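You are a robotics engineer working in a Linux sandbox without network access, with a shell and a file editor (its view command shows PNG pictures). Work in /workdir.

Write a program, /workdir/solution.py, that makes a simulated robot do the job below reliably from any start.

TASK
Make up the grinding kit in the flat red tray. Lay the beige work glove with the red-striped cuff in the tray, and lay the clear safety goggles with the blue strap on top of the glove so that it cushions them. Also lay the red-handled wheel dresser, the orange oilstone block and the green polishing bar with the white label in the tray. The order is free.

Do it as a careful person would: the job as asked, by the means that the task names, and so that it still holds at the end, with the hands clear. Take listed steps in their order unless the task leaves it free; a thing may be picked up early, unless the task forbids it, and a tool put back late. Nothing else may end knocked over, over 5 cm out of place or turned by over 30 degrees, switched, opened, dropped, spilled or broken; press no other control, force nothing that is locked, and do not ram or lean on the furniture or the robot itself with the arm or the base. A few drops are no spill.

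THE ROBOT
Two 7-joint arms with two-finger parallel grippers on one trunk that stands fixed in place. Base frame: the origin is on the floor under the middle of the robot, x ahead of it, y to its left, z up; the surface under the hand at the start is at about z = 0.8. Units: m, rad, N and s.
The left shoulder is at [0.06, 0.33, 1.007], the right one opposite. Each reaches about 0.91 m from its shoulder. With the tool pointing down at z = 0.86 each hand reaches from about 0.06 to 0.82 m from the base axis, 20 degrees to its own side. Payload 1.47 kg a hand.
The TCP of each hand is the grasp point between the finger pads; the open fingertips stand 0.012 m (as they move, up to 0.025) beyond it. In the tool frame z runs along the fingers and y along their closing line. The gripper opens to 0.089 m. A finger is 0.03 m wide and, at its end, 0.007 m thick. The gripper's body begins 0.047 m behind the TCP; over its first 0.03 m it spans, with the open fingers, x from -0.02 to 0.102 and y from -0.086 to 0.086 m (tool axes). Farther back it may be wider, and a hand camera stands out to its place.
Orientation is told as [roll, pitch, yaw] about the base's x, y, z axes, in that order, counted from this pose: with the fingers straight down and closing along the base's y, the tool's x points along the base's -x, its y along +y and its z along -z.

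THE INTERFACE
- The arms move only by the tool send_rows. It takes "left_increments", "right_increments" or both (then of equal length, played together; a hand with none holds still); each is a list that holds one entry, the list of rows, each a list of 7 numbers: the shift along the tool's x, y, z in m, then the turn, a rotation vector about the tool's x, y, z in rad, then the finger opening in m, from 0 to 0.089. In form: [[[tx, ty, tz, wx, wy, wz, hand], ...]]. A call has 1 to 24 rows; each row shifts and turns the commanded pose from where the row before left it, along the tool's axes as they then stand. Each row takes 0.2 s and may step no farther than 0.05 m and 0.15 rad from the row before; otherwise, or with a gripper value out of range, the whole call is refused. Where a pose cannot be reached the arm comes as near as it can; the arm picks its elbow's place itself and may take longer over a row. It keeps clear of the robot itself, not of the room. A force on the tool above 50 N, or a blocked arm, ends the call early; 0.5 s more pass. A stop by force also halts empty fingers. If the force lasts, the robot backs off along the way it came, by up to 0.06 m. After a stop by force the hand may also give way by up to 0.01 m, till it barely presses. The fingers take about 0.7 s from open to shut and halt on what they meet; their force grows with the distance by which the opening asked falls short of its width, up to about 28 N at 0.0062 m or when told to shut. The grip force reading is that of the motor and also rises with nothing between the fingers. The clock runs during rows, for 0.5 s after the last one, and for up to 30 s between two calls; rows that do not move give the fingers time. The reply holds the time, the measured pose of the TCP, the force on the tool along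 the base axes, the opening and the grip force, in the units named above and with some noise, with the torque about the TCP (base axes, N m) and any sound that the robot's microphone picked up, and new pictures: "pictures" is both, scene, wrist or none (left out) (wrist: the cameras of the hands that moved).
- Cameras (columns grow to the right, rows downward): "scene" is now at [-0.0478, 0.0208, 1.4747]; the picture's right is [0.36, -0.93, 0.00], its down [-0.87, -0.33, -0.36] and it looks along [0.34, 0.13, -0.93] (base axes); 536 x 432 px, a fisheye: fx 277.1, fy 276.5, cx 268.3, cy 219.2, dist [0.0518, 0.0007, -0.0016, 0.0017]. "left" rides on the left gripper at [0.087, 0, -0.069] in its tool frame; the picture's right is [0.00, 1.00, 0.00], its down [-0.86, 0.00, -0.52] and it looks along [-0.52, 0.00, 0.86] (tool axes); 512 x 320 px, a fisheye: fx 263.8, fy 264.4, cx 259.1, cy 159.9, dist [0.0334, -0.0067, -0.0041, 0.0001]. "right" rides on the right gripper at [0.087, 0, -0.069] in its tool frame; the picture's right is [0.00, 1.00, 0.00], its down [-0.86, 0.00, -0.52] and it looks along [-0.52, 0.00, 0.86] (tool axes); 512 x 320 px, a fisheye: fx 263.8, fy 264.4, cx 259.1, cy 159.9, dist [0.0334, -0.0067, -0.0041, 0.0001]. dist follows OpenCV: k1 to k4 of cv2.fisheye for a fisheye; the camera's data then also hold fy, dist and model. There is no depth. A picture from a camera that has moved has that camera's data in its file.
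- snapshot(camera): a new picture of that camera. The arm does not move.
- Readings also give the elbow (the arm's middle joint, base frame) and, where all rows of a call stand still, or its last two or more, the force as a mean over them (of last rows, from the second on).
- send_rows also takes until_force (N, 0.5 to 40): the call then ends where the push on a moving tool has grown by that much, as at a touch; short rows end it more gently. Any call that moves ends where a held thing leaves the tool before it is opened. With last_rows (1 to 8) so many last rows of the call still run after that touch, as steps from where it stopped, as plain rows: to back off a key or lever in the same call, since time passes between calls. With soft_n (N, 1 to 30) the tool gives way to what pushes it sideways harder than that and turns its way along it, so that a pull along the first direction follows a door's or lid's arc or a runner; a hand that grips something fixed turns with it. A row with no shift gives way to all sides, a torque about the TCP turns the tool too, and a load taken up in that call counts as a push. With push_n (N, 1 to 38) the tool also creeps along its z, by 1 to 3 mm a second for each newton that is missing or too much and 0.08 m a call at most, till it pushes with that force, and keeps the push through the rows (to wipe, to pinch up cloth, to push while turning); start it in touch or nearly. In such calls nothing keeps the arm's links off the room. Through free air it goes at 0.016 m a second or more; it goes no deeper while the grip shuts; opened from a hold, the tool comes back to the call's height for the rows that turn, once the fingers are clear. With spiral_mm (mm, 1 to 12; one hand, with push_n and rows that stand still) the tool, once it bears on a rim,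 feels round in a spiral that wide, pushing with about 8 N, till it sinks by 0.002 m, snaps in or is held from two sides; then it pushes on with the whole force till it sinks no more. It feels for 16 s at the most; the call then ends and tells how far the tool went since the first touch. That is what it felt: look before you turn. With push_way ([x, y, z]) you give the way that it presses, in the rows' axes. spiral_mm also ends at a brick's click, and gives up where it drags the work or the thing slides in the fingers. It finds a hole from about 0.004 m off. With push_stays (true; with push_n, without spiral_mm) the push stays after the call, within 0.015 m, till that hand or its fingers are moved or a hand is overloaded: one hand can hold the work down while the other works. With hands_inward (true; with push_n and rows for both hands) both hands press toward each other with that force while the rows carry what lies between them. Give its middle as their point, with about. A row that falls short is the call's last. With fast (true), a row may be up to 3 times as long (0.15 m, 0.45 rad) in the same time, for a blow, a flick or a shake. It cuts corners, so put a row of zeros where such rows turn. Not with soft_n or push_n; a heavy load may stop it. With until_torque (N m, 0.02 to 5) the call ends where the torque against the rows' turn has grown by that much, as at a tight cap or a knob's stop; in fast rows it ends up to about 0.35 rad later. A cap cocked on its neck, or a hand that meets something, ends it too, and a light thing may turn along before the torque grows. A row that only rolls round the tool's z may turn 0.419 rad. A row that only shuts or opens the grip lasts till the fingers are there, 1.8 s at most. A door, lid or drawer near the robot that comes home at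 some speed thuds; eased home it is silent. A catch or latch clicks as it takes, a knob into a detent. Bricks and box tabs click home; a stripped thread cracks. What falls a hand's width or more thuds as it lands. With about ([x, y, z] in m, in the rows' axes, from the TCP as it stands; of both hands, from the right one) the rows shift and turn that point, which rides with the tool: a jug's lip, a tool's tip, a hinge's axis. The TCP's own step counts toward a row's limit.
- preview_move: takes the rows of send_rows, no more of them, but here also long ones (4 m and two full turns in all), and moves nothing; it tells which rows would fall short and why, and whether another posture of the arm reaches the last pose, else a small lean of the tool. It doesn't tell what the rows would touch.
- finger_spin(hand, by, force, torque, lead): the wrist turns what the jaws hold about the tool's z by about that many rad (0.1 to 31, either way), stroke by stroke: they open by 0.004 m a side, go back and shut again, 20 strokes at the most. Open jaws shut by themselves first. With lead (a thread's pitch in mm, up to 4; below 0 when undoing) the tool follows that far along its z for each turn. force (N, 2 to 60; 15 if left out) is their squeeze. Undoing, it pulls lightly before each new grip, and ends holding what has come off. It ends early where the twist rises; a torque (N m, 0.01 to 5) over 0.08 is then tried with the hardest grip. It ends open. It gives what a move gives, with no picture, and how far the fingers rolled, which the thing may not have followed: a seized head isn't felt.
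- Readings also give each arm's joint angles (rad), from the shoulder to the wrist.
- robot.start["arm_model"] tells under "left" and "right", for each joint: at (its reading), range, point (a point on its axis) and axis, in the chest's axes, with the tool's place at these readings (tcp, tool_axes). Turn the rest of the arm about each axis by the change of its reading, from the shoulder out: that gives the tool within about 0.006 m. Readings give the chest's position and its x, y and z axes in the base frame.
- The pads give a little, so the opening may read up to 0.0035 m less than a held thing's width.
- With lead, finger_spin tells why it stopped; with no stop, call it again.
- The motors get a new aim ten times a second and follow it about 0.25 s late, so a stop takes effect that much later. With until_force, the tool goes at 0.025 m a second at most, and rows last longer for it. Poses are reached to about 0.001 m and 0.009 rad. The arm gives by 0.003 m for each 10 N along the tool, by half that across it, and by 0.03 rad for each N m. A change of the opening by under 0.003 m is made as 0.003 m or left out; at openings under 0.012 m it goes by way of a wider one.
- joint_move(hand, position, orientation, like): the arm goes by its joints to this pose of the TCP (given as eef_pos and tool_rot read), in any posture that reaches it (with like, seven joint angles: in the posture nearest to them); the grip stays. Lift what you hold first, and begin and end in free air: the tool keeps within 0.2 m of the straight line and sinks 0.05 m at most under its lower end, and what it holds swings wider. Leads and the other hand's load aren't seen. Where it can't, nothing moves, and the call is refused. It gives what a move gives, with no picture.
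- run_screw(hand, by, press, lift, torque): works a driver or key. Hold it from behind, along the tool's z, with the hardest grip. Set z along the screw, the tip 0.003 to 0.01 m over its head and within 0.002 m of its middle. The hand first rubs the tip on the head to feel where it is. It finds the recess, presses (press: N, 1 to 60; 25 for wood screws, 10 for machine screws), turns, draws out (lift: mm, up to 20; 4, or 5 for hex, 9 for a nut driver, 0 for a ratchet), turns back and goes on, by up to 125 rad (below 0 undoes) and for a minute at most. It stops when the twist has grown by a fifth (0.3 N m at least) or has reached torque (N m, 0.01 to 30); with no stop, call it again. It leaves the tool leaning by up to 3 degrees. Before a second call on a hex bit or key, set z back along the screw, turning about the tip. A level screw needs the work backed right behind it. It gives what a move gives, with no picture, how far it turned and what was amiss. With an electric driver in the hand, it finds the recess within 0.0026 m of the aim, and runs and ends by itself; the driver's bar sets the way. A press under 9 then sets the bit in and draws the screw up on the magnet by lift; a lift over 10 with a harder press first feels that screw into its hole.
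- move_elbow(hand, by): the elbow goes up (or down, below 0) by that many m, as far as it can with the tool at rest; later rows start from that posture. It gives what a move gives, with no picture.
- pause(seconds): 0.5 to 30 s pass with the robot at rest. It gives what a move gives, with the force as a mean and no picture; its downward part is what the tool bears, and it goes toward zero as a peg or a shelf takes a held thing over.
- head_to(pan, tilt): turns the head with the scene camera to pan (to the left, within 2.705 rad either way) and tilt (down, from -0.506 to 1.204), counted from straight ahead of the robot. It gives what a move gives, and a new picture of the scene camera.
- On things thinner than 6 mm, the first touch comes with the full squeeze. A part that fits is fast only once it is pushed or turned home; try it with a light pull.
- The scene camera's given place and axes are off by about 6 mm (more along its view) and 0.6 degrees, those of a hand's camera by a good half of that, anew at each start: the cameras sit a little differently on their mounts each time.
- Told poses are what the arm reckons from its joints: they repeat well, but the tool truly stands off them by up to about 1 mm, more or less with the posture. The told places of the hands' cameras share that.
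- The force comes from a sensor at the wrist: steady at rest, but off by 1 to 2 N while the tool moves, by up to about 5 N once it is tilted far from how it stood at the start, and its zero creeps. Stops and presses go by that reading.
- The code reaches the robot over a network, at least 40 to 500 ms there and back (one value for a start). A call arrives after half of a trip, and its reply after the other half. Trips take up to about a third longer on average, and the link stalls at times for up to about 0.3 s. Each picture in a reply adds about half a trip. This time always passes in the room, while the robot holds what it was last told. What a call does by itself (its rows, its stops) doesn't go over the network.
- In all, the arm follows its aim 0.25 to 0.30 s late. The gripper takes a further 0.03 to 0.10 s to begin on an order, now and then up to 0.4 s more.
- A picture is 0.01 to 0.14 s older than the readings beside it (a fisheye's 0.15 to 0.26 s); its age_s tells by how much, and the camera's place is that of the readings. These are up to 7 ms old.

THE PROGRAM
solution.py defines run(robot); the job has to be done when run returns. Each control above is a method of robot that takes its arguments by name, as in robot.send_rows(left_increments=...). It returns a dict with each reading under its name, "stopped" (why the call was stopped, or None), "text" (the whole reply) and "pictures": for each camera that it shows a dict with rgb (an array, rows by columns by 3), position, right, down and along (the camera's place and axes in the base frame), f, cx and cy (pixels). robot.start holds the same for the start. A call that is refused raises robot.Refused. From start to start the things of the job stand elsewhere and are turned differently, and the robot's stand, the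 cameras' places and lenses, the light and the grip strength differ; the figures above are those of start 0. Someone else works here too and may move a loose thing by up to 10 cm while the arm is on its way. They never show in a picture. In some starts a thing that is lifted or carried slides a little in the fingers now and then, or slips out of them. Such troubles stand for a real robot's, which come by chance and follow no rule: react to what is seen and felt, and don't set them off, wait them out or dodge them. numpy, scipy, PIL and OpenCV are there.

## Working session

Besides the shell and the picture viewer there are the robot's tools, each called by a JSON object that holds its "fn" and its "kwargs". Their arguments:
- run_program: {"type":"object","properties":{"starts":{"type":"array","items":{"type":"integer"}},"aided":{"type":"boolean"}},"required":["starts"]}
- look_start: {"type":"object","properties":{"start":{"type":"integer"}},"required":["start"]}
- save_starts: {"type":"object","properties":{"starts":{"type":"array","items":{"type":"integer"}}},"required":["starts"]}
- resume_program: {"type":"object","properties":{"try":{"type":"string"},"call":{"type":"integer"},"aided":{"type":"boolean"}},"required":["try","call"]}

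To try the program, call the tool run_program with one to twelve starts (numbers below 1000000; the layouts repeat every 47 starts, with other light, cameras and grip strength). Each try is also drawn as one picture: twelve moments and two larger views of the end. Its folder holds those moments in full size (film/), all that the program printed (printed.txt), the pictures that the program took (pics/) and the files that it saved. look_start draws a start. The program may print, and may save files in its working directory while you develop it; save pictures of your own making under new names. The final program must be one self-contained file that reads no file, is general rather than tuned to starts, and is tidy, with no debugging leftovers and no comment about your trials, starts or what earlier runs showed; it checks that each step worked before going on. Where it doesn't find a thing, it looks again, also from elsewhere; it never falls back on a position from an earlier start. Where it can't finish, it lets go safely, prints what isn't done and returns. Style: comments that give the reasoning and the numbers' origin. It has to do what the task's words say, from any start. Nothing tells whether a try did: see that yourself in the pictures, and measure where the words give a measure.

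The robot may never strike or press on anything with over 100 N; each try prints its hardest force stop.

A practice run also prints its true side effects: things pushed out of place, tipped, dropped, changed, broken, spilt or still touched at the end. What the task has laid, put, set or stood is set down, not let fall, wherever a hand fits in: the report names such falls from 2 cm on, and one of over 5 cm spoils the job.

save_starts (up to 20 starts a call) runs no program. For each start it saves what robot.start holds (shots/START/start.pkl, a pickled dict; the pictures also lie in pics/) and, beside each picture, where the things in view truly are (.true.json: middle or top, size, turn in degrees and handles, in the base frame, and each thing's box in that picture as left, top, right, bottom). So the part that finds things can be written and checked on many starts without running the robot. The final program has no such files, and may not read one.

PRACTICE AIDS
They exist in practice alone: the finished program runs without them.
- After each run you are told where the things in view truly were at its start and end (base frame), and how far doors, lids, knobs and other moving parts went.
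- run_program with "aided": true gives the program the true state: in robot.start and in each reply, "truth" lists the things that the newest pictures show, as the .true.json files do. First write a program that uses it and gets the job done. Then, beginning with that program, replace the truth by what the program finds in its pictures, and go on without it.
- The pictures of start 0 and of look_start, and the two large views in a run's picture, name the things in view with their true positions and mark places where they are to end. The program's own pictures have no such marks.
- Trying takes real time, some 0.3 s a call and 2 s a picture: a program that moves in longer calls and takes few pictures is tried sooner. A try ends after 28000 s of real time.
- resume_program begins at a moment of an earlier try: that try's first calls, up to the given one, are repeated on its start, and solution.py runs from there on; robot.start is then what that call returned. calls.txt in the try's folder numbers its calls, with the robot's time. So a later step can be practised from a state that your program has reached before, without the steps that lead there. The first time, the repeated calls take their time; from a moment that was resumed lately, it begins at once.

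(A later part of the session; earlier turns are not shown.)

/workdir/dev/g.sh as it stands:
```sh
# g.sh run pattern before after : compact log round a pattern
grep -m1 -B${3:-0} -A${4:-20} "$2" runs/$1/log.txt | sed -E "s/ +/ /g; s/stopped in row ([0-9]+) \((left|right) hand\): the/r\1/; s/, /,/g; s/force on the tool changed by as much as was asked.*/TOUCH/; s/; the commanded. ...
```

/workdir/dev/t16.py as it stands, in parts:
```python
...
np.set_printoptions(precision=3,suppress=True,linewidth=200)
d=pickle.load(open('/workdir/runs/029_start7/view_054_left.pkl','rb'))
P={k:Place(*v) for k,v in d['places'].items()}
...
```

{"fn": "run_program", "kwargs": {"starts": [12,13,14,15,16,17,18,19,48,49,52,55], "aided": true}}

```text
start 12: the program ran to its end; ended at 489 s after 261 calls; force stops 0; side effects: none; picture: runs/030_start12/film.png
truly, at the start (base frame, m): work gloves middle [0.525, 0.254, 0.813], turned -172.0 degrees; tray top [0.621, -0.088, 0.802], turned 171.0 degrees; safety goggles middle [0.629, 0.574, 0.837], turned 174.0 degrees; wheel dresser middle [0.472, -0.368, 0.812], turned -7.0 degrees; oilstone middle [0.664, -0.41, 0.81], turned -43.0 degrees; polishing bar middle [0.817, 0.239, 0.815], turned -131.0 degrees; red tray middle [0.621, -0.088, 0.812], turned 171.0 degrees
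truly, at the end (base frame, m): work gloves middle [0.667, -0.056, 0.816], turned 169.0 degrees; tray top [0.622, -0.085, 0.802], turned 170.0 degrees; safety goggles middle [0.629, 0.574, 0.837], turned 174.0 degrees; wheel dresser middle [0.491, -0.016, 0.815], turned 80.0 degrees; oilstone middle [0.499, -0.158, 0.813], turned -10.0 degrees; polishing bar middle [0.641, -0.181, 0.818], turned 170.0 degrees
DROP glove [0.466 0.016 0.943] ([0.562, -0.017, 0.816], 167.0, 0, [0.803, 0.829])
Setback: the glove was let fall
DROP glove [0.474 0.017 0.948] ([0.565, -0.034, 0.816], 161.0, 0, [0.803, 0.829])
Setback: the glove was let fall
DROP bar [ 0.505 -0.125  0.881] ([0.508, -0.135, 0.818], 170.0, 0, [0.803, 0.833])
Setback: the bar was let fall
DROP stone [ 0.568 -0.274  0.872] ([0.57, -0.281, 0.81], -25.0, 0, [0.8, 0.82])
Setback: the stone was let fall
DROP dresser [ 0.486 -0.103  0.874] ([0.447, -0.085, 0.815], 64.0, 180, [0.803, 0.826])
Setback: the dresser was let fall
Setback: there is no way to grip or to slide the goggles
Setback: there is no way to grip or to slide the goggles
Setback: there is no way to grip or to slide the goggles
Setback: there is no way to grip or to slide the goggles
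Setback: there is no way to grip or to slide the goggles
Setback: there is no way to grip or to slide the goggles
Setback: there is no way to grip or to slide the goggles
Setback: there is no way to grip or to slide the goggles
Setback: there is no way to grip or to slide the goggles
Setback: there is no way to grip or to slide the goggles
Not done: goggles

start 13: the program ran to its end; ended at 953 s after 481 calls; force stops 0; side effects: tray was pushed out of place; picture: runs/030_start13/film.png
truly, at the start (base frame, m): work gloves middle [0.492, 0.552, 0.813], turned -113.0 degrees; tray top [0.65, -0.026, 0.802], turned -88.0 degrees; safety goggles middle [0.742, 0.511, 0.837], turned 170.0 degrees; wheel dresser middle [0.42, -0.14, 0.812], turned 66.0 degrees; oilstone middle [0.788, -0.339, 0.81], turned 92.0 degrees; polishing bar middle [0.672, 0.267, 0.815], turned 103.0 degrees; red tray middle [0.65, -0.026, 0.812], turned -88.0 degrees
truly, at the end (base frame, m): work gloves middle [0.683, -0.12, 0.832], turned -102.0 degrees; tray top [0.66, -0.094, 0.802], turned -79.0 degrees; safety goggles middle [0.742, 0.511, 0.837], turned 170.0 degrees; wheel dresser middle [0.626, -0.003, 0.815], turned 105.0 degrees; oilstone middle [0.575, -0.253, 0.813], turned 104.0 degrees; polishing bar middle [0.545, 0.005, 0.818], turned 102.0 degrees
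DROP glove [0.689 0.082 0.94 ] ([0.655, -0.014, 0.865], -49.0, 63, [0.803, 0.926])
Setback: the glove was let fall
Setback: the glove is not to be seen from close by
Setback: the glove is not to be seen from close by
DROP bar [0.616 0.142 0.873] ([0.61, 0.149, 0.83], 111.0, 15, [0.8, 0.861])
Setback: the bar was let fall
Setback: the fingers met something above the glove
DROP stone [ 0.788 -0.344  0.877] ([0.789, -0.344, 0.823], 89.0, 12, [0.8, 0.845])
Setback: the stone was let fall
DROP dresser [ 0.54  -0.088  0.874] ([0.55, -0.102, 0.833], 86.0, 28, [0.797, 0.869])
Setback: the dresser was let fall
Setback: the fingers did not close on the dresser
Setback: there is no way to grip or to slide the dresser
Setback: the fingers did not close on the dresser
Setback: there is no way to grip or to slide the dresser
Setback: the fingers did not close on the dresser
Setback: there is no way to grip or to slide the dresser
Setback: the fingers did not close on the dresser
Setback: there is no way to grip or to slide the dresser
Not done: glove, dresser, goggles

start 14: the program ran to its end; ended at 607 s after 285 calls; force stops 0; side effects: stone tipped; tray was pushed out of place; picture: runs/030_start14/film.png
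truly, at the start (base frame, m): work gloves middle [0.469, 0.253, 0.813], turned 90.0 degrees; tray top [0.665, -0.109, 0.802], turned 15.0 degrees; safety goggles middle [0.76, 0.349, 0.837], turned -179.0 degrees; wheel dresser middle [0.488, -0.395, 0.812], turned -18.0 degrees; oilstone middle [0.849, -0.398, 0.81], turned -156.0 degrees; polishing bar middle [0.631, 0.277, 0.815], turned 86.0 degrees; red tray middle [0.665, -0.109, 0.812], turned 15.0 degrees
truly, at the end (base frame, m): work gloves middle [0.879, 0.082, 0.816], turned -155.0 degrees; tray top [0.86, 0.018, 0.802], turned 26.0 degrees; safety goggles middle [0.861, 0.058, 0.866], turned 179.0 degrees; wheel dresser middle [0.797, -0.108, 0.815], turned -154.0 degrees; oilstone middle [1.005, -0.015, 0.813], turned -154.0 degrees; polishing bar middle [0.71, -0.007, 0.818], turned 116.0 degrees
DROP glove [ 0.504 -0.014  0.946] ([0.594, -0.046, 0.834], 152.0, 11, [0.803, 0.865])
Setback: the glove was let fall
DROP glove [ 0.54  -0.093  0.944] ([0.626, -0.074, 0.816], -165.0, 0, [0.803, 0.829])
Setback: the glove was let fall
DROP bar [ 0.542 -0.004  0.877] ([0.549, 0.006, 0.841], 102.0, 5, [0.821, 0.86])
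Setback: the bar was let fall
DROP stone [ 0.809 -0.238  0.877] []
Setback: the stone was let fall
DROP dresser [ 0.548 -0.334  0.874] ([0.538, -0.332, 0.812], -9.0, 1, [0.8, 0.824])
Setback: the dresser was let fall
DROP goggles [0.788 0.326 0.907] ([0.806, 0.252, 0.837], -169.0, 1, [0.799, 0.876])
Setback: the goggles was let fall
The kit is made up.

start 15: the program ran to its end; ended at 575 s after 250 calls; force stops 0; side effects: none; picture: runs/030_start15/film.png
truly, at the start (base frame, m): work gloves middle [0.55, 0.436, 0.813], turned -73.0 degrees; tray top [0.547, -0.123, 0.802], turned 5.0 degrees; safety goggles middle [0.791, 0.447, 0.837], turned 18.0 degrees; wheel dresser middle [0.488, -0.411, 0.812], turned -20.0 degrees; oilstone middle [0.833, -0.387, 0.81], turned 28.0 degrees; polishing bar middle [0.801, 0.165, 0.815], turned 80.0 degrees; red tray middle [0.547, -0.123, 0.812], turned 5.0 degrees
truly, at the end (base frame, m): work gloves middle [0.491, -0.09, 0.816], turned -177.0 degrees; tray top [0.549, -0.125, 0.802], turned 6.0 degrees; safety goggles middle [0.499, -0.082, 0.866], turned -82.0 degrees; wheel dresser middle [0.618, -0.209, 0.815], turned 6.0 degrees; oilstone middle [0.689, -0.087, 0.813], turned 96.0 degrees; polishing bar middle [0.452, -0.225, 0.82], turned 5.0 degrees
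DROP glove [ 0.393 -0.048  0.94 ] ([0.482, -0.077, 0.816], 177.0, 0, [0.803, 0.829])
Setback: the glove was let fall
DROP glove [ 0.392 -0.059  0.949] ([0.475, -0.086, 0.816], 177.0, 0, [0.803, 0.829])
Setback: the glove was let fall
DROP bar [ 0.496 -0.175  0.877] ([0.508, -0.216, 0.82], 14.0, 90, [0.803, 0.838])
Setback: the bar was let fall
DROP stone [ 0.741 -0.211  0.877] ([0.744, -0.202, 0.835], 70.0, 0, [0.825, 0.845])
Setback: the stone was let fall
DROP dresser [ 0.604 -0.235  0.874] ([0.595, -0.235, 0.815], 1.0, 1, [0.803, 0.827])
Setback: the dresser was let fall
DROP goggles [ 0.454 -0.08   0.904] ([0.508, -0.077, 0.866], -88.0, 1, [0.828, 0.905])
Setback: the goggles was let fall
The kit is made up.

start 16: the program ran to its end; ended at 520 s after 264 calls; force stops 0; side effects: none; picture: runs/030_start16/film.png
truly, at the start (base frame, m): work gloves middle [0.431, 0.305, 0.813], turned 88.0 degrees; tray top [0.658, -0.057, 0.802], turned 174.0 degrees; safety goggles middle [0.786, 0.561, 0.837], turned 8.0 degrees; wheel dresser middle [0.506, -0.394, 0.812], turned 4.0 degrees; oilstone middle [0.632, -0.263, 0.81], turned 179.0 degrees; polishing bar middle [0.703, 0.288, 0.815], turned -27.0 degrees; red tray middle [0.658, -0.057, 0.812], turned 174.0 degrees
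truly, at the end (base frame, m): work gloves middle [0.579, -0.06, 0.834], turned 172.0 degrees; tray top [0.658, -0.057, 0.802], turned 174.0 degrees; safety goggles middle [0.61, 0.005, 0.87], turned -109.0 degrees; wheel dresser middle [0.533, -0.14, 0.815], turned -8.0 degrees; oilstone middle [0.684, -0.147, 0.813], turned 179.0 degrees; polishing bar middle [0.799, -0.06, 0.818], turned 85.0 degrees
DROP glove [ 0.523 -0.     0.944] ([0.608, -0.012, 0.83], 172.0, 7, [0.792, 0.867])
Setback: the glove was let fall
Setback: the fingers met something above the glove
DROP bar [0.589 0.115 0.874] ([0.609, 0.135, 0.815], -5.0, 0, [0.8, 0.83])
Setback: the bar was let fall
DROP stone [ 0.607 -0.234  0.875] ([0.61, -0.236, 0.81], 176.0, 0, [0.8, 0.82])
Setback: the stone was let fall
Setback: the fingers met something above the glove
DROP dresser [ 0.54  -0.143  0.874] ([0.531, -0.141, 0.815], -7.0, 1, [0.803, 0.827])
Setback: the dresser was let fall
DROP goggles [0.622 0.152 0.902] ([0.676, 0.206, 0.837], -60.0, 1, [0.799, 0.876])
Setback: the goggles was let fall
The kit is made up.

start 17: the program ran to its end; ended at 557 s after 257 calls; force stops 0; side effects: oilstone was let fall 3 cm into its place; picture: runs/030_start17/film.png
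truly, at the start (base frame, m): work gloves middle [0.491, 0.302, 0.813], turned 36.0 degrees; tray top [0.56, -0.081, 0.802], turned 17.0 degrees; safety goggles middle [0.776, 0.507, 0.837], turned -33.0 degrees; wheel dresser middle [0.598, -0.414, 0.812], turned 174.0 degrees; oilstone middle [0.78, -0.387, 0.81], turned 118.0 degrees; polishing bar middle [0.844, 0.273, 0.815], turned -38.0 degrees; red tray middle [0.56, -0.081, 0.812], turned 17.0 degrees
truly, at the end (base frame, m): work gloves middle [0.501, -0.052, 0.816], turned 16.0 degrees; tray top [0.56, -0.081, 0.802], turned 17.0 degrees; safety goggles middle [0.509, -0.046, 0.866], turned -71.0 degrees; wheel dresser middle [0.49, -0.197, 0.815], turned -163.0 degrees; oilstone middle [0.692, -0.165, 0.813], turned -170.0 degrees; polishing bar middle [0.683, 0.01, 0.82], turned -74.0 degrees
DROP glove [0.614 0.199 0.944] ([0.516, 0.175, 0.813], 30.0, 0, [0.8, 0.826])
Setback: the glove was let fall
DROP glove [0.612 0.19  0.946] ([0.526, 0.156, 0.813], 25.0, 0, [0.8, 0.826])
Setback: the glove was let fall
DROP bar [0.726 0.099 0.879] ([0.775, 0.112, 0.817], -81.0, 90, [0.8, 0.835])
Setback: the bar was let fall
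DROP stone [ 0.684 -0.165  0.875] ([0.692, -0.165, 0.813], -170.0, 0, [0.803, 0.823])
Setback: the stone was let fall
DROP dresser [ 0.542 -0.271  0.873] ([0.552, -0.263, 0.816], -172.0, 116, [0.791, 0.842])
Setback: the dresser was let fall
DROP goggles [0.582 0.177 0.899] ([0.634, 0.202, 0.837], -42.0, 1, [0.799, 0.876])
Setback: the goggles was let fall
The kit is made up.

start 18: the program ran to its end; ended at 475 s after 237 calls; force stops 0; side effects: wheel dresser was let fall 4 cm into its place; picture: runs/030_start18/film.png
truly, at the start (base frame, m): work gloves middle [0.467, 0.35, 0.813], turned -100.0 degrees; tray top [0.652, -0.008, 0.802], turned -170.0 degrees; safety goggles middle [0.598, 0.642, 0.837], turned -106.0 degrees; wheel dresser middle [0.436, -0.377, 0.812], turned 159.0 degrees; oilstone middle [0.669, -0.343, 0.81], turned 135.0 degrees; polishing bar middle [0.682, 0.454, 0.815], turned -138.0 degrees; red tray middle [0.652, -0.008, 0.812], turned -170.0 degrees; spindle oil aerosol can middle [0.65, 0.801, 0.92], turned 60.0 degrees
truly, at the end (base frame, m): work gloves middle [0.682, 0.04, 0.816], turned -177.0 degrees; tray top [0.652, -0.008, 0.802], turned -171.0 degrees; safety goggles middle [0.691, 0.041, 0.866], turned -87.0 degrees; wheel dresser middle [0.675, -0.127, 0.818], turned -175.0 degrees; oilstone middle [0.549, -0.105, 0.813], turned -171.0 degrees; polishing bar middle [0.491, 0.017, 0.818], turned 100.0 degrees
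DROP glove [0.454 0.19  0.946] ([0.526, 0.237, 0.813], -143.0, 0, [0.8, 0.826])
Setback: the glove was let fall
DROP glove [0.469 0.066 0.942] ([0.545, 0.058, 0.882], 159.0, 62, [0.803, 0.961])
Setback: the glove was let fall
DROP bar [0.557 0.164 0.873] ([0.561, 0.166, 0.829], 152.0, 17, [0.8, 0.859])
Setback: the bar was let fall
DROP stone [ 0.643 -0.298  0.872] ([0.645, -0.299, 0.81], 144.0, 0, [0.8, 0.82])
Setback: the stone was let fall
DROP dresser [ 0.66  -0.123  0.873] ([0.675, -0.127, 0.818], -175.0, 37, [0.795, 0.841])
Setback: the dresser was let fall
DROP goggles [0.621 0.134 0.898] ([0.676, 0.146, 0.857], -84.0, 21, [0.785, 0.929])
Setback: the goggles was let fall
The kit is made up.

start 19: the program ran to its end; ended at 1163 s after 630 calls; force stops 0; side effects: tray was pushed out of place; picture: runs/030_start19/film.png
truly, at the start (base frame, m): work gloves middle [0.421, 0.365, 0.813], turned 161.0 degrees; tray top [0.528, -0.1, 0.802], turned -88.0 degrees; safety goggles middle [0.714, 0.462, 0.837], turned 57.0 degrees; wheel dresser middle [0.339, -0.343, 0.812], turned -91.0 degrees; oilstone middle [0.74, -0.412, 0.81], turned 171.0 degrees; polishing bar middle [0.742, 0.224, 0.815], turned -41.0 degrees; red tray middle [0.528, -0.1, 0.812], turned -88.0 degrees
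truly, at the end (base frame, m): work gloves middle [0.493, -0.132, 0.816], turned 87.0 degrees; tray top [0.541, -0.195, 0.802], turned -95.0 degrees; safety goggles middle [0.565, 0.052, 0.854], turned 14.0 degrees; wheel dresser middle [0.494, -0.29, 0.839], turned -93.0 degrees; oilstone middle [0.512, -0.338, 0.813], turned 175.0 degrees; polishing bar middle [0.642, -0.083, 0.818], turned -95.0 degrees; spindle oil aerosol can middle [0.528, 0.72, 0.92], turned 60.0 degrees
Setback: the right hand did not get where it was sent (None)
DROP glove [0.4   0.306 0.941] ([0.465, 0.248, 0.813], 142.0, 0, [0.8, 0.826])
Setback: the glove was let fall
DROP glove [0.541 0.024 0.942] ([0.549, -0.077, 0.843], 92.0, 19, [0.799, 0.888])
Setback: the glove was let fall
Setback: the glove is not to be seen from close by
DROP bar [0.67  0.012 0.878] ([0.672, 0.026, 0.834], -74.0, 18, [0.8, 0.868])
Setback: the bar was let fall
DROP stone [ 0.714 -0.405  0.874] ([0.722, -0.415, 0.824], 176.0, 13, [0.8, 0.847])
Setback: the stone was let fall
DROP dresser [ 0.494 -0.293  0.876] ([0.494, -0.29, 0.839], -93.0, 4, [0.822, 0.856])
Setback: the dresser was let fall
Setback: the dresser does not stay where it was seen
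Setback: the dresser does not stay where it was seen
Setback: the dresser does not stay where it was seen
Setback: the dresser does not stay where it was seen
Setback: the dresser does not stay where it was seen
Setback: the dresser does not stay where it was seen
Setback: the dresser does not stay where it was seen
Setback: the dresser does not stay where it was seen
Setback: the dresser does not stay where it was seen
DROP goggles [ 0.575 -0.012  0.901] ([0.565, 0.044, 0.859], 12.0, 8, [0.807, 0.911])
Setback: the goggles was let fall
Setback: the fingers met something above the goggles
Setback: the fingers met something above the goggles
Setback: the fingers met something above the goggles
Setback: the fingers met something above the goggles
Setback: the fingers met something above the goggles
Setback: the fingers met something above the goggles
Setback: the fingers met something above the goggles
Setback: the fingers met something above the goggles
Setback: the fingers met something above the goggles
Not done: dresser, goggles

start 48: the program ran to its end; ended at 644 s after 321 calls; force stops 0; side effects: work gloves was dropped, not set down; wheel dresser was let fall 4 cm into its place; picture: runs/030_start48/film.png
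truly, at the start (base frame, m): work gloves middle [0.457, 0.437, 0.813], turned 53.0 degrees; tray top [0.676, -0.052, 0.802], turned 10.0 degrees; safety goggles middle [0.768, 0.412, 0.837], turned 74.0 degrees; wheel dresser middle [0.532, -0.34, 0.812], turned 11.0 degrees; oilstone middle [0.772, -0.309, 0.81], turned 173.0 degrees; polishing bar middle [0.685, 0.196, 0.815], turned -26.0 degrees; red tray middle [0.676, -0.052, 0.812], turned 10.0 degrees
truly, at the end (base frame, m): work gloves middle [0.49, 0.281, 0.813], turned -140.0 degrees; tray top [0.681, -0.069, 0.802], turned 7.0 degrees; safety goggles middle [0.768, 0.412, 0.837], turned 74.0 degrees; wheel dresser middle [0.699, -0.184, 0.815], turned 8.0 degrees; oilstone middle [0.682, -0.084, 0.813], turned -82.0 degrees; polishing bar middle [0.6, -0.089, 0.818], turned -83.0 degrees
DROP glove [0.514 0.073 0.962] ([0.513, 0.226, 0.813], -119.0, 180, [0.8, 0.826])
Setback: the glove was let fall
DROP glove [0.486 0.035 0.945] ([0.502, 0.17, 0.835], -127.0, 180, [0.799, 0.872])
Setback: the glove was let fall
Setback: the fingers met something above the glove
Setback: the fingers met something above the glove
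Setback: the fingers met something above the glove
DROP bar [0.596 0.008 0.874] ([0.595, 0.007, 0.818], -64.0, 0, [0.803, 0.833])
Setback: the bar was let fall
DROP stone [ 0.726 -0.161  0.875] ([0.728, -0.163, 0.813], -178.0, 0, [0.803, 0.823])
Setback: the stone was let fall
DROP dresser [ 0.706 -0.186  0.875] ([0.699, -0.188, 0.815], 7.0, 2, [0.803, 0.827])
Setback: the dresser was let fall
Not done: glove, goggles

start 49: the program ran to its end; ended at 784 s after 392 calls; force stops 0; side effects: work gloves was dropped, not set down; picture: runs/030_start49/film.png
truly, at the start (base frame, m): work gloves middle [0.503, 0.3, 0.813], turned 50.0 degrees; tray top [0.623, -0.16, 0.802], turned -90.0 degrees; safety goggles middle [0.797, 0.354, 0.837], turned -8.0 degrees; wheel dresser middle [0.425, -0.455, 0.812], turned 175.0 degrees; oilstone middle [0.842, -0.445, 0.81], turned 103.0 degrees; polishing bar middle [0.725, 0.148, 0.815], turned 84.0 degrees; red tray middle [0.623, -0.16, 0.812], turned -90.0 degrees
truly, at the end (base frame, m): work gloves middle [0.667, -0.1, 0.816], turned 87.0 degrees; tray top [0.623, -0.16, 0.802], turned -90.0 degrees; safety goggles middle [0.755, 0.154, 0.879], turned -22.0 degrees; wheel dresser middle [0.668, -0.304, 0.815], turned -180.0 degrees; oilstone middle [0.534, -0.265, 0.813], turned 90.0 degrees; polishing bar middle [0.534, -0.045, 0.818], turned 90.0 degrees
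DROP glove [0.674 0.031 0.943] ([0.639, -0.078, 0.829], 69.0, 0, [0.799, 0.859])
Setback: the glove was let fall
DROP bar [0.667 0.093 0.876] ([0.676, 0.092, 0.83], 83.0, 14, [0.8, 0.86])
Setback: the bar was let fall
DROP stone [ 0.684 -0.335  0.879] ([0.688, -0.346, 0.83], 105.0, 16, [0.803, 0.856])
Setback: the stone was let fall
DROP dresser [ 0.531 -0.38   0.873] ([0.513, -0.402, 0.812], 177.0, 2, [0.8, 0.824])
Setback: the dresser was let fall
DROP goggles [0.743 0.127 0.902] ([0.756, 0.142, 0.88], -21.0, 75, [0.786, 0.974])
Setback: the goggles was let fall
Setback: the goggles is not to be seen
Setback: the goggles is not to be seen
Setback: the goggles is not to be seen
Setback: the goggles is not to be seen
Setback: the goggles is not to be seen
Setback: the goggles is not to be seen
Setback: the goggles is not to be seen
Setback: the goggles is not to be seen
Setback: the goggles is not to be seen
Not done: goggles

start 52: the program ran to its end; ended at 598 s after 278 calls; force stops 0; side effects: none; picture: runs/030_start52/film.png
truly, at the start (base frame, m): work gloves middle [0.463, 0.413, 0.813], turned -74.0 degrees; tray top [0.688, -0.1, 0.802], turned -88.0 degrees; safety goggles middle [0.814, 0.489, 0.837], turned -146.0 degrees; wheel dresser middle [0.634, -0.362, 0.812], turned 13.0 degrees; oilstone middle [0.758, -0.37, 0.81], turned 90.0 degrees; polishing bar middle [0.764, 0.196, 0.815], turned 115.0 degrees; red tray middle [0.688, -0.1, 0.812], turned -88.0 degrees
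truly, at the end (base frame, m): work gloves middle [0.728, -0.045, 0.816], turned 90.0 degrees; tray top [0.688, -0.1, 0.802], turned -88.0 degrees; safety goggles middle [0.738, -0.054, 0.866], turned -176.0 degrees; wheel dresser middle [0.726, -0.247, 0.815], turned 2.0 degrees; oilstone middle [0.603, -0.221, 0.813], turned 92.0 degrees; polishing bar middle [0.595, -0.081, 0.82], turned 92.0 degrees
DROP glove [0.727 0.014 0.941] ([0.729, -0.078, 0.816], 102.0, 0, [0.803, 0.829])
Setback: the glove was let fall
DROP glove [0.705 0.052 0.944] ([0.66, -0.048, 0.816], 94.0, 0, [0.803, 0.829])
Setback: the glove was let fall
Setback: the glove slipped out of the fingers
DROP bar [0.734 0.176 0.878] ([0.725, 0.183, 0.817], 161.0, 90, [0.8, 0.835])
Setback: the bar was let fall
DROP stone [ 0.615 -0.236  0.873] ([0.616, -0.235, 0.813], 91.0, 0, [0.803, 0.823])
Setback: the stone was let fall
DROP dresser [ 0.731 -0.266  0.874] ([0.681, -0.335, 0.815], 9.0, 90, [0.794, 0.837])
Setback: the dresser was let fall
DROP goggles [0.75  0.124 0.898] ([0.758, 0.073, 0.866], -168.0, 6, [0.819, 0.914])
Setback: the goggles was let fall
The kit is made up.

start 55: the program ran to its end; ended at 958 s after 496 calls; force stops 0; side effects: none; picture: runs/030_start55/film.png
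truly, at the start (base frame, m): work gloves middle [0.475, 0.135, 0.813], turned 156.0 degrees; tray top [0.562, -0.214, 0.802], turned 89.0 degrees; safety goggles middle [0.679, 0.436, 0.837], turned 81.0 degrees; wheel dresser middle [0.325, -0.349, 0.812], turned 99.0 degrees; oilstone middle [0.823, -0.297, 0.81], turned -100.0 degrees; polishing bar middle [0.771, 0.048, 0.815], turned -104.0 degrees; red tray middle [0.562, -0.214, 0.812], turned 89.0 degrees
truly, at the end (base frame, m): work gloves middle [0.5, -0.185, 0.816], turned 88.0 degrees; tray top [0.55, -0.248, 0.802], turned 88.0 degrees; safety goggles middle [0.508, -0.193, 0.866], turned -179.0 degrees; wheel dresser middle [0.452, -0.347, 0.844], turned 95.0 degrees; oilstone middle [0.645, -0.133, 0.813], turned -91.0 degrees; polishing bar middle [0.509, -0.388, 0.818], turned 178.0 degrees
DROP glove [0.527 0.004 0.945] ([0.577, -0.093, 0.846], 122.0, 15, [0.8, 0.893])
Setback: the glove was let fall
Setback: the glove is not to be seen from close by
Setback: the fingers met something above the glove
DROP bar [ 0.656 -0.128  0.88 ] ([0.664, -0.116, 0.818], -89.0, 0, [0.803, 0.833])
Setback: the bar was let fall
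DROP stone [ 0.728 -0.228  0.878] ([0.731, -0.215, 0.81], -99.0, 0, [0.8, 0.82])
Setback: the stone was let fall
DROP dresser [ 0.451 -0.341  0.875] ([0.452, -0.347, 0.844], 95.0, 3, [0.829, 0.859])
Setback: the dresser was let fall
Setback: the dresser does not stay where it was seen
Setback: the dresser does not stay where it was seen
Setback: the dresser does not stay where it was seen
Setback: the dresser does not stay where it was seen
Setback: the dresser does not stay where it was seen
Setback: the dresser does not stay where it was seen
Setback: the dresser does not stay where it was seen
Setback: the dresser does not stay where it was seen
Setback: the dresser does not stay where it was seen
DROP goggles [ 0.516 -0.109  0.92 ] ([0.511, -0.163, 0.866], 177.0, 1, [0.828, 0.905])
Setback: the goggles was let fall
Not done: dresser
```

```bash
cd /workdir; cat > dev/ev.sh <<'E'
# ev.sh run : events and truth at each picture, compact
python3 - "$@" <<'P'
import sys,re,glob
name=sys.argv[2] if len(sys.argv)>2 else 'glove'
lo,hi=(int(sys.argv[3]),int(sys.argv[4])) if len(sys.argv)>4 else (0,9999)
n=0;last=None
for l in open(glob.glob('/workdir/runs/'+sys.argv[1]+'/log.txt')[0]):
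    m=re.match(r' *(\d+) +([\d.]+) ',l)
    if m: n=int(m.group(1))
    if not lo<=n<=hi: continue
    if 'PICTURE' in l:
        t=' '.join(re.findall(r'(?:%s|tray)\([^)]*\)'%name,l))
        if t!=last: print(n,l.split()[3],t)
        last=t
    elif re.match(r'(DROP|Setback|Not|The)',l) or re.match(r' +(FREE|ARRANGE|PLAN|SEEN) (%s|from)'%name,l): print(n,re.sub(r' +',' ',l.rstrip())[:170])
P
E
bash dev/ev.sh 030_start14 glove 26 150
```

```text
26 left glove(0.469 0.253 90 z0.800-0.826 t0) tray(0.665 -0.109 15 z0.800-0.825 t0)
26  PLAN glove [0.48 0.242 1.588 0.8 ] left cost 5.3 open 0.089 pick [ 0.15 -0.26 2.99] hold [ 0.15 -0.44 2.99] at [ 0.103 -0.001 0.037] spot [-0.025 0.02 2.742] target 0.63
29  PLAN glove [0.478 0.243 1.591 0.8 ] left cost 5.3 open 0.089 pick [ 0.15 -0.26 2.99] hold [ 0.15 -0.44 2.99] at [ 0.103 -0.001 0.037] spot [-0.025 0.02 2.742] target 0.6
39 DROP glove [ 0.504 -0.014 0.946] ([0.594, -0.046, 0.834], 152.0, 11, [0.803, 0.865])
39 Setback: the glove was let fall
39  PLAN glove NONE [ 0.504 -0.014 0. 0.8 ]
47 right glove(0.594 -0.046 152 z0.803-0.865 t11) tray(0.665 -0.109 15 z0.800-0.825 t0)
47  SEEN glove 0.597 -0.038 152 z0.802 shown 1.00 match 0.55 doubt 5 moved 256
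50  PLAN glove NONE [ 0.597 -0.037 2.664 0.825]
53  FREE glove [ 0.597 -0.037 2.663 0.825] ('left', np.float64(5.0), array([ 0.62 , -0.092, 3.363, 0.802]), array([-0.013, -0.002, 0.047])) (3.1s)
59  PLAN glove [ 0.62 -0.092 3.363 0.802] right cost 0.5 open 0.089 pick [-0. -0.26 2.99] hold [-0. -0.44 2.99] at [ 0.099 -0.001 0.035] spot [0. 0. 3.142] target 0.665 -0.1
66 right glove(0.609 -0.097 -178 z0.803-0.829 t0) tray(0.665 -0.109 15 z0.800-0.825 t0)
66  SEEN glove 0.616 -0.089 -178 z0.802 shown 1.00 match 1.02 doubt 4 moved 16
66  PLAN glove [ 0.616 -0.089 -3.1 0.802] right cost 0.8 open 0.089 pick [-0. -0.26 2.99] hold [-0. -0.44 2.99] at [ 0.099 -0.001 0.035] spot [0.025 0. 3.142] target 0.688 -
76 DROP glove [ 0.54 -0.093 0.944] ([0.626, -0.074, 0.816], -165.0, 0, [0.803, 0.829])
76 Setback: the glove was let fall
76  PLAN glove [ 0.54 -0.093 0. 0.8 ] right cost 2.2 open 0.089 pick [ 0.15 0.26 -0.16] hold [ 0.36 0.4 -0.24] at [ 0.091 -0. 0.036] spot [-0.025 0. 0. ] target 0.640 -0.114
80 right glove(0.626 -0.074 -165 z0.803-0.829 t0) tray(0.665 -0.109 15 z0.800-0.825 t0)
80  SEEN glove 0.630 -0.075 -165 z0.802 shown 1.00 match 0.99 doubt 4 moved 264
83  PLAN glove [ 0.631 -0.075 -2.871 0.802] right cost 0.5 open 0.089 pick [-0. -0.26 2.99] hold [-0. -0.44 2.99] at [ 0.099 -0.001 0.035] spot [-0.025 0. 3.142] target 0.64
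101 right glove(0.632 -0.112 -166 z0.803-0.829 t0) tray(0.665 -0.110 15 z0.800-0.825 t0)
101  ARRANGE from [-0.027 0.004] 179 ('left', np.float64(0.7), array([ 0.702, -0.046, -2.869])) (2.2s)
110 left glove(0.694 -0.051 -165 z0.803-0.829 t0) tray(0.665 -0.110 15 z0.800-0.825 t0)
110  SEEN glove 0.699 -0.056 -165 z0.802 shown 1.00 match 1.02 doubt 5 moved 11
110  ARRANGE from [0.046 0.045] -180 None (2.1s)
121 DROP bar [ 0.542 -0.004 0.877] ([0.549, 0.006, 0.841], 102.0, 5, [0.821, 0.86])
121 Setback: the bar was let fall
```

```bash
cd /workdir; for r in runs/029_* runs/02[0-7]_*; do [ -f $r/log.txt ] && python3 - $r <<'E'
import sys,re
t0=None;p0=None;prev=None
for l in open(sys.argv[1]+'/log.txt'):
    m=re.match(r' *(\d+) +([\d.]+) [lr] (\S+) .*? p \[([^]]*)\].* w ([\d.]+)',l)
    if m:
        t=float(m.group(2)); p=[float(x) for x in m.group(4).split(',')]
        if 'grip' in m.group(3): t0,p0=t,p
        prev,cur=(cur if t0 else None) if 'cur' in dir() else None,(t,p,m.group(3))
    if 'slipped' in l and t0:
        print(sys.argv[1][5:],l.split()[0],'between %.1f and %.1f s'%(prev[0]-t0,cur[0]-t0),'moved %.0f mm'%(1e3*sum((a-b)**2 for a,b in zip(cur[1][:2],p0[:2]))**.5),cur[2])
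E
done
```

```text
029_start0 dresser: between 1.5 and 2.0 s moved 0 mm haul<carry<move_thing
029_start11 bar: between 0.0 and 1.7 s moved 0 mm haul<move_thing<put
029_start11 stone: between 2.8 and 3.9 s moved 69 mm haul<carry<move_thing
029_start11 stone: between 0.0 and 1.5 s moved 0 mm haul<move_thing<put
029_start11 goggles: between 7.1 and 8.9 s moved 359 mm haul<carry<move_thing
029_start3 stone: between 15.9 and 17.8 s moved 250 mm haul<carry<move_thing
029_start7 glove: between 11.9 and 13.9 s moved 175 mm haul<carry<move_glove
029_start7 bar: between 13.2 and 17.3 s moved 300 mm haul<carry<move_thing
029_start7 stone: between 3.5 and 5.9 s moved 94 mm haul<carry<move_thing
029_start7 stone: between 0.0 and 1.9 s moved 1 mm haul<move_thing<put
023_start3 glove: between 12.6 and 17.0 s moved 296 mm haul<carry<move_glove
023_start4 stone: between 20.9 and 23.3 s moved 460 mm haul<carry<move_thing
024_start4 > between 9.9 and 12.5 s moved 174 mm haul<carry<move_glove
```

```bash
cd /workdir; bash dev/ev.sh 030_start14 stone 120 200; bash dev/g.sh 030_start14 "DROP stone" 12 6
```

```text
121 DROP bar [ 0.542 -0.004 0.877] ([0.549, 0.006, 0.841], 102.0, 5, [0.821, 0.86])
121 Setback: the bar was let fall
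130 right tray(0.665 -0.110 15 z0.800-0.825 t0) stone(0.849 -0.398 -156 z0.800-0.820 t0)
152  PLAN stone [ 0.847 -0.394 0.415 0.8 ] right cost 1.1 open 0.070 pick [0.45 0. 0. ] hold [0.45 0. 0. ] at [-0.01 0. 0.032] spot [ 0.12 -0.09 0. ] target 0.805 -0.164 15 (
156  PLAN stone [ 0.849 -0.397 0.423 0.8 ] right cost 1.3 open 0.070 pick [0.45 0. 0. ] hold [0.45 0. 0. ] at [-0.01 0. 0.032] spot [ 0.12 -0.09 0. ] target 0.805 -0.164 15 (
164 DROP stone [ 0.809 -0.238 0.877] []
164 Setback: the stone was let fall
166  PLAN stone [ 0.809 -0.237 0. 0.8 ] right cost 4.6 open 0.080 pick [0.6 0.09 0.2 ] hold [0.6 0.04 0. ] at [-0.015 0.001 0.033] spot [ 0.12 -0.09 0. ] target 0.805 -0.164 
169 right 
169  SEEN stone 0.833 -0.280 18 z0.800 shown 1.00 match 1.02 doubt 4 moved 68
169  PLAN stone [ 0.833 -0.28 0.311 0.8 ] right cost 1.6 open 0.070 pick [0.45 0. 0. ] hold [0.45 0. 0. ] at [-0.01 0. 0.032] spot [ 0.12 -0.09 0. ] target 0.804 -0.166 15 (0
183 right tray(0.665 -0.109 15 z0.800-0.825 t0) stone(0.804 -0.167 -164 z0.803-0.823 t180)
194 DROP dresser [ 0.548 -0.334 0.874] ([0.538, -0.332, 0.812], -9.0, 1, [0.8, 0.824])
194 Setback: the dresser was let fall
 PLAN stone [ 0.847 -0.394 0.415 0.8 ] right cost 1.1 open 0.070 pick [0.45 0. 0. ] hold [0.45 0. 0. ] at [-0.01 0. 0.032] spot [ 0.12 -0.09 0. ] target 0.805 -0.164 15 (0.3s)
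153 365.6 r reach<travel<view n24 p [0.8018,-0.3744,0.9598] r [0.18,0.34,-2.77] F [0.7,-1.0,0.1] w 0.0887 
154 366.7 r reach<travel<view n2 p [0.8094,-0.3811,0.9537] r [0.2,0.35,-2.7] F [1.4,-0.9,0.0] w 0.0887 
156 367.9 PICTURE right view<inspect<approach 
 PLAN stone [ 0.849 -0.397 0.423 0.8 ] right cost 1.3 open 0.070 pick [0.45 0. 0. ] hold [0.45 0. 0. ] at [-0.01 0. 0.032] spot [ 0.12 -0.09 0. ] target 0.805 -0.164 15 (0.3s)
157 372.4 r reach<travel<approach n6 p [0.84,-0.3996,0.866] r [0.01,0.45,-2.71] F [1.2,-0.8,0.3] w 0.0700 
159 373.6 PICTURE right approach<put<attempt 
160 376.1 r lower<descend<move_thing n7 u3.0 p [0.84,-0.4016,0.8314] r [0.0,0.46,-2.72] F [0.8,-0.7,0.8] w 0.0700 
161 378.0 r set_fingers<grip<move_thing n1 p [0.8402,-0.4016,0.8323] r [-0.0,0.45,-2.72] F [-0.8,-1.0,4.2] w 0.0401 
162 380.3 r haul<move_thing<put n4 p [0.8403,-0.4027,0.8768] r [-0.0,0.45,-2.72] F [0.8,-0.5,-2.1] w 0.0401 
163 382.6 r _carry<move_thing<put n8 p [0.8082,-0.2372,0.8755] r [-0.0,0.45,-2.82] F [0.8,-0.8,-2.0] w 0.0401 
164 383.7 r set_fingers<_carry<move_thing n1 p [0.8087,-0.2376,0.8769] r [-0.0,0.45,-2.83] F [1.3,-1.0,-0.2] w 0.0517 
DROP stone [ 0.809 -0.238 0.877] []
Setback: the stone was let fall
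166 386.1 r let_go<attempt n2 p [0.8081,-0.2372,0.9093] r [-0.0,0.45,-2.83] F [0.9,-0.6,0.5] w 0.0517 
 PLAN stone [ 0.809 -0.237 0. 0.8 ] right cost 4.6 open 0.080 pick [0.6 0.09 0.2 ] hold [0.6 0.04 0. ] at [-0.015 0.001 0.033] spot [ 0.12 -0.09 0. ] target 0.805 -0.164 15 (0.3s)
167 388.2 r reach<travel<view n4 p [0.7863,-0.2381,0.9574] r [0.05,0.3,-2.87] F [1.0,-0.4,0.5] w 0.0884 
169 389.4 PICTURE right view<inspect<approach 
 SEEN stone 0.833 -0.280 18 z0.800 shown 1.00 match 1.02 doubt 4 moved 68
```

```bash
cd /workdir; bash dev/ev.sh 030_start19 glove 0 260; grep -n "TEXT" runs/030_start19/log.txt | head -5 | cut -c1-260
```

```text
5 scene glove(0.421 0.365 161 z0.800-0.826 t0) tray(0.528 -0.100 -88 z0.800-0.825 t0)
5  SEEN glove 0.432 0.375 163 z0.800 shown 1.00 match 0.94 doubt 12 moved -1
15  SEEN glove 0.425 0.366 162 z0.800 shown 0.82 match 0.98 doubt 10 moved 12
26  PLAN glove [0.425 0.366 2.835 0.8 ] right cost 4.6 open 0.089 pick [ 0. 0.26 -0.16] hold [ 0. 0.44 -0.16] at [ 0.099 -0.001 0.035] spot [0.025 0. 0. ] target 0.528 -0.07
32  PLAN glove [0.424 0.369 2.822 0.8 ] right cost 5.0 open 0.089 pick [ 0. 0.26 -0.16] hold [ 0. 0.44 -0.16] at [ 0.099 -0.001 0.035] spot [0.025 0. 0. ] target 0.528 -0.07
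33 Setback: the right hand did not get where it was sent (None)
33  PLAN glove [0.424 0.369 2.822 0.8 ] right cost 5.0 open 0.089 pick [ 0. 0.26 -0.16] hold [ 0. 0.44 -0.16] at [ 0.099 -0.001 0.035] spot [0.025 0. 0. ] target 0.528 -0.07
36  PLAN glove [0.423 0.369 2.823 0.8 ] right cost 5.0 open 0.089 pick [ 0. 0.26 -0.16] hold [ 0. 0.44 -0.16] at [ 0.099 -0.001 0.035] spot [0.025 0. 0. ] target 0.528 -0.07
46 DROP glove [0.4 0.306 0.941] ([0.465, 0.248, 0.813], 142.0, 0, [0.8, 0.826])
46 Setback: the glove was let fall
46  PLAN glove [0.4 0.306 0. 0.8 ] left cost 3.0 open 0.089 pick [-0. -0.26 2.99] hold [-0. -0.44 2.99] at [ 0.099 -0.001 0.035] spot [-0.025 0.02 0. ] target 0.509 -0.125 9
54 left glove(0.465 0.248 142 z0.800-0.826 t0) tray(0.528 -0.100 -88 z0.800-0.825 t0)
54  SEEN glove 0.468 0.254 143 z0.800 shown 1.00 match 0.84 doubt 6 moved 235
57  PLAN glove [0.468 0.255 2.491 0.8 ] left cost 1.7 open 0.089 pick [-0. -0.26 2.99] hold [-0. -0.44 2.99] at [ 0.099 -0.001 0.035] spot [-0.025 0.02 0. ] target 0.509 -0.
61  SEEN glove 0.466 0.247 142 z0.800 shown 0.62 match 0.87 doubt 3 moved 8
68 DROP glove [0.541 0.024 0.942] ([0.549, -0.077, 0.843], 92.0, 19, [0.799, 0.888])
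68 Setback: the glove was let fall
68  PLAN glove NONE [0.541 0.025 0. 0.8 ]
72 left glove(0.549 -0.077 92 z0.799-0.888 t19) tray(0.541 -0.195 -95 z0.800-0.825 t0)
76  SEEN glove 0.587 -0.100 87 z0.802 shown 1.00 match 0.75 doubt 13 moved -1
84  SEEN glove 0.587 -0.100 87 z0.802 shown 1.00 match 0.76 doubt 13 moved -1
88 Setback: the glove is not to be seen from close by
92  SEEN glove 0.587 -0.100 87 z0.802 shown 1.00 match 0.75 doubt 13 moved -1
92  PLAN glove NONE [ 0.587 -0.1 1.515 0.825]
96  SEEN glove 0.556 -0.071 89 z0.802 shown 1.00 match 0.37 doubt 6 moved 45
96  PLAN glove NONE [ 0.556 -0.071 1.559 0.825]
99  SEEN glove 0.559 -0.076 90 z0.802 shown 1.00 match 0.33 doubt 6 moved 7
99  FREE glove [ 0.559 -0.076 1.576 0.825] ('left', np.float64(3.6), array([ 0.524, -0.159, 1.576, 0.802]), array([-0.012, -0. , 0.047])) (3.5s)
105  PLAN glove [ 0.524 -0.159 1.576 0.802] right cost 0.9 open 0.089 pick [ 0. 0.26 -0.16] hold [ 0. 0.44 -0.16] at [ 0.099 -0.001 0.035] spot [ 0.025 0. -0.2 ] target 0.541
112 right glove(0.535 -0.123 107 z0.801-0.852 t0) tray(0.541 -0.195 -95 z0.800-0.825 t0)
112  SEEN glove 0.532 -0.128 107 z0.802 shown 1.00 match 0.91 doubt 4 moved 50
112  PLAN glove NONE [ 0.532 -0.128 1.87 0.802]
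115  ARRANGE from [0.07 0.014] 23 ('left', np.float64(0.2), array([ 0.495, -0.14 , 1.472])) (2.4s)
124 left glove(0.493 -0.131 87 z0.803-0.829 t0) tray(0.541 -0.195 -95 z0.800-0.825 t0)
124  SEEN glove 0.498 -0.138 87 z0.802 shown 0.84 match 0.89 doubt 5 moved 7
124  ARRANGE from [0.051 0.048] 2 None (2.3s)
135 DROP bar [0.67 0.012 0.878] ([0.672, 0.026, 0.834], -74.0, 18, [0.8, 0.868])
135 Setback: the bar was let fall
163 left glove(0.493 -0.132 87 z0.803-0.829 t0) tray(0.541 -0.195 -95 z0.800-0.825 t0)
176 DROP stone [ 0.714 -0.405 0.874] ([0.722, -0.415, 0.824], 176.0, 13, [0.8, 0.847])
176 Setback: the stone was let fall
208 DROP dresser [ 0.494 -0.293 0.876] ([0.494, -0.29, 0.839], -93.0, 4, [0.822, 0.856])
208 Setback: the dresser was let fall
238 Setback: the dresser does not stay where it was seen
45:      TEXT right hand out of reach, approached as far as the arm can: row 5 (row 5: the arm would meet the other arm; short by 0.021 m and 0.017 rad)
```

```bash
cd /workdir; bash dev/g.sh 030_start19 "SEEN glove 0.466" 0 22; echo; bash dev/ev.sh 030_start14 goggles 200 300; bash dev/g.sh 030_start14 "DROP goggles" 0 70 | grep -v "SEEN\|PICTURE" | cut -c1-170 | tail -45
```

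```text
 SEEN glove 0.466 0.247 142 z0.800 shown 0.62 match 0.87 doubt 3 moved 8
 62 135.9 l lower<descend<pinch_glove n10 u3.0 p [0.3605,0.2884,0.8258] r [-0.26,0.0,2.34] F [-1.2,0.2,2.0] w 0.0889 STOP r10 TOUCH
 GLOVE [0.465,0.248,0.813] 142.0 0 [0.8,0.826]
 63 138.1 l reach<pinch_glove<move_glove n8 p [0.3807,0.3071,0.8288] r [-0.25,-0.0,2.34] F [-0.2,-0.1,0.4] w 0.0889 
 GLOVE [0.476,0.25,0.813] 139.0 0 [0.8,0.826]
 64 141.3 l pinch_glove<move_glove<put n13 p8 p [0.392,0.3162,0.8341] r [-0.44,0.0,2.34] F [0.3,0.6,6.1] w 0.0529 
 GLOVE [0.489,0.263,0.827] 139.0 46 [0.788,0.866]
 65 142.7 l set_fingers<grip<pinch_glove n1 p [0.3943,0.3178,0.8401] r [-0.46,0.0,2.34] F [-4.9,6.7,22.6] w 0.0346 
 GLOVE [0.49,0.267,0.833] 139.0 65 [0.789,0.876]
 66 145.2 l haul<move_glove<put n10 p [0.3929,0.319,0.946] r [-0.43,-0.0,2.34] F [0.3,0.3,-1.7] w 0.0317 
 GLOVE [0.462,0.244,0.897] 133.0 67 [0.818,0.976]
 67 148.5 l _carry<move_glove<put n13 p [0.5413,0.0236,0.9425] r [-0.44,0.0,1.68] F [0.2,0.1,-1.5] w 0.0317 
 68 149.6 l set_fingers<_carry<move_glove n1 p [0.5409,0.0244,0.9421] r [-0.44,0.0,1.68] F [0.1,0.2,-0.1] w 0.0601 
DROP glove [0.541 0.024 0.942] ([0.549,-0.077,0.843],92.0,19,[0.799,0.888])
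Setback: the glove was let fall
 PLAN glove NONE [0.541 0.025 0. 0.8 ]
 70 153.5 l reach<travel<view n7 p [0.5474,-0.0423,1.0456] r [0.0,0.0,1.68] F [0.3,0.4,-0.1] w 0.0889 
 72 154.5 PICTURE left view<inspect<approach 
 73 159.2 l park<survey<locate n0 p [0.1693,0.62,1.1194] r [-0.0,-0.0,-1.93] F [0.2,0.2,-0.1] w 0.0889 
 76 161.3 PICTURE scene survey<locate<inspect 
 SEEN tray 0.552 -0.195 85 z0.800 shown 1.00 match 0.95 doubt 13 moved 106
 SEEN glove 0.587 -0.100 87 z0.802 shown 1.00 match 0.75 doubt 13 moved -1
 77 168.7 l reach<travel<view n24 p [0.5585,0.0193,1.0663] r [0.18,-0.06,-1.94] F [0.1,0.0,-0.2] w 0.0889 

203 right tray(0.665 -0.109 15 z0.800-0.825 t0) goggles(0.760 0.349 -179 z0.799-0.876 t1)
220 right tray(0.860 0.018 26 z0.800-0.825 t0) goggles(0.760 0.349 -179 z0.799-0.876 t1)
246  PLAN goggles [0.761 0.348 3.131 0.8 ] left cost 7.0 open 0.076 pick [0.6 0.15 3.14] hold [0.6 0.08 3.14] at [-0.002 -0.055 0.059] spot [0.03 0.008 5.76 ] target 0.856 0.
251  PLAN goggles [0.761 0.346 3.137 0.8 ] left cost 7.1 open 0.076 pick [0.6 0.15 3.14] hold [0.6 0.08 3.14] at [-0.002 -0.055 0.059] spot [0.03 0.008 5.76 ] target 0.857 0.
259 DROP goggles [0.788 0.326 0.907] ([0.806, 0.252, 0.837], -169.0, 1, [0.799, 0.876])
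259 Setback: the goggles was let fall
259  PLAN goggles [0.788 0.326 0. 0.8 ] left cost 5.0 open 0.076 pick [ 0.6 -0.15 0. ] hold [ 0.6 -0.08 0. ] at [ 0.002 -0.055 0.059] spot [ 0.022 -0. 1.833] target 0.861 0.0
263 left tray(0.860 0.018 26 z0.800-0.825 t0) goggles(0.806 0.252 -169 z0.799-0.876 t1)
263  SEEN goggles 0.807 0.250 -171 z0.800 shown 0.96 match 0.97 doubt 3 moved 257
266  PLAN goggles [ 0.807 0.249 -2.97 0.825] left cost 6.5 open 0.076 pick [ 0.6 -0.15 3.14] hold [ 0.6 -0.08 3.14] at [-0.002 -0.055 0.059] spot [0.03 0.008 5.76 ] target 0.
281 left tray(0.860 0.018 26 z0.800-0.825 t0) goggles(0.861 0.058 179 z0.828-0.905 t1)
281  SEEN goggles 0.862 0.055 178 z0.828 shown 1.00 match 0.88 doubt 4 moved 9
285 The kit is made up.
DROP goggles [0.788 0.326 0.907] ([0.806,0.252,0.837],-169.0,1,[0.799,0.876])
Setback: the goggles was let fall
 PLAN goggles [0.788 0.326 0. 0.8 ] left cost 5.0 open 0.076 pick [ 0.6 -0.15 0. ] hold [ 0.6 -0.08 0. ] at [ 0.002 -0.055 0.059] spot [ 0.022 -0. 1.833] target 0.861 0.0
261 562.4 l reach<travel<view n5 p [0.7727,0.3224,0.9961] r [-0.03,0.3,3.04] F [0.0,-0.3,0.5] w 0.0887 
264 566.5 l reach<travel<view n5 p [0.7731,0.2543,1.0184] r [-0.0,0.4,3.03] F [0.0,-0.4,0.7] w 0.0887 
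 PLAN goggles [ 0.807 0.249 -2.97 0.825] left cost 6.5 open 0.076 pick [ 0.6 -0.15 3.14] hold [ 0.6 -0.08 3.14] at [-0.002 -0.055 0.059] spot [0.03 0.008 5.76 ] target 0.
267 571.0 l reach<travel<approach n5 p [0.7982,0.304,0.9513] r [-0.18,0.59,-3.07] F [-0.1,-0.2,0.7] w 0.0762 
270 577.1 l lower<descend<move_thing n18 u3.0 p [0.7983,0.3049,0.8607] r [-0.18,0.59,-3.07] F [0.1,-0.4,0.7] w 0.0762 
271 578.9 l set_fingers<grip<move_thing n1 p [0.7982,0.3046,0.8615] r [-0.18,0.59,-3.07] F [-0.2,-0.4,0.7] w 0.0513 
272 580.4 l haul<move_thing<put n4 p [0.7982,0.3048,0.9061] r [-0.18,0.59,-3.07] F [0.0,-0.3,-0.6] w 0.0513 
273 583.7 l haul<carry<_carry n4 u3.0 p [0.8177,0.2492,0.9057] r [-0.16,0.6,-3.13] F [-0.2,-0.2,0.1] w 0.0513 
274 587.8 l haul<carry<_carry n4 u3.0 p [0.8445,0.1692,0.9037] r [-0.12,0.59,3.07] F [0.0,-0.3,-0.1] w 0.0513 
275 591.1 l haul<carry<_carry n4 u3.0 p [0.8627,0.1137,0.9034] r [-0.09,0.6,3.01] F [-0.1,-0.2,-0.1] w 0.0513 
276 592.9 l lower<move_thing<put n5 u3.0 p [0.8643,0.1139,0.891] r [-0.09,0.6,3.02] F [-0.1,-0.2,1.3] w 0.0513 STOP r5 TOUCH
277 594.2 l set_fingers<move_thing<put n1 p [0.8633,0.1138,0.8909] r [-0.09,0.6,3.02] F [-0.2,-0.5,0.7] w 0.0653 
278 595.8 l reach<rise<move_thing n4 p [0.8598,0.1145,0.9559] r [-0.09,0.6,3.02] F [0.1,-0.7,0.5] w 0.0653 
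279 598.7 l reach<travel<view n9 p [0.7587,0.0847,1.1108] r [0.2,0.67,3.09] F [0.0,0.0,0.9] w 0.0887 
282 604.0 l park<survey<attempt n0 p [0.1708,0.6205,1.1201] r [0.0,0.0,-1.93] F [-0.1,-0.6,0.6] w 0.0887 
The kit is made up.
```

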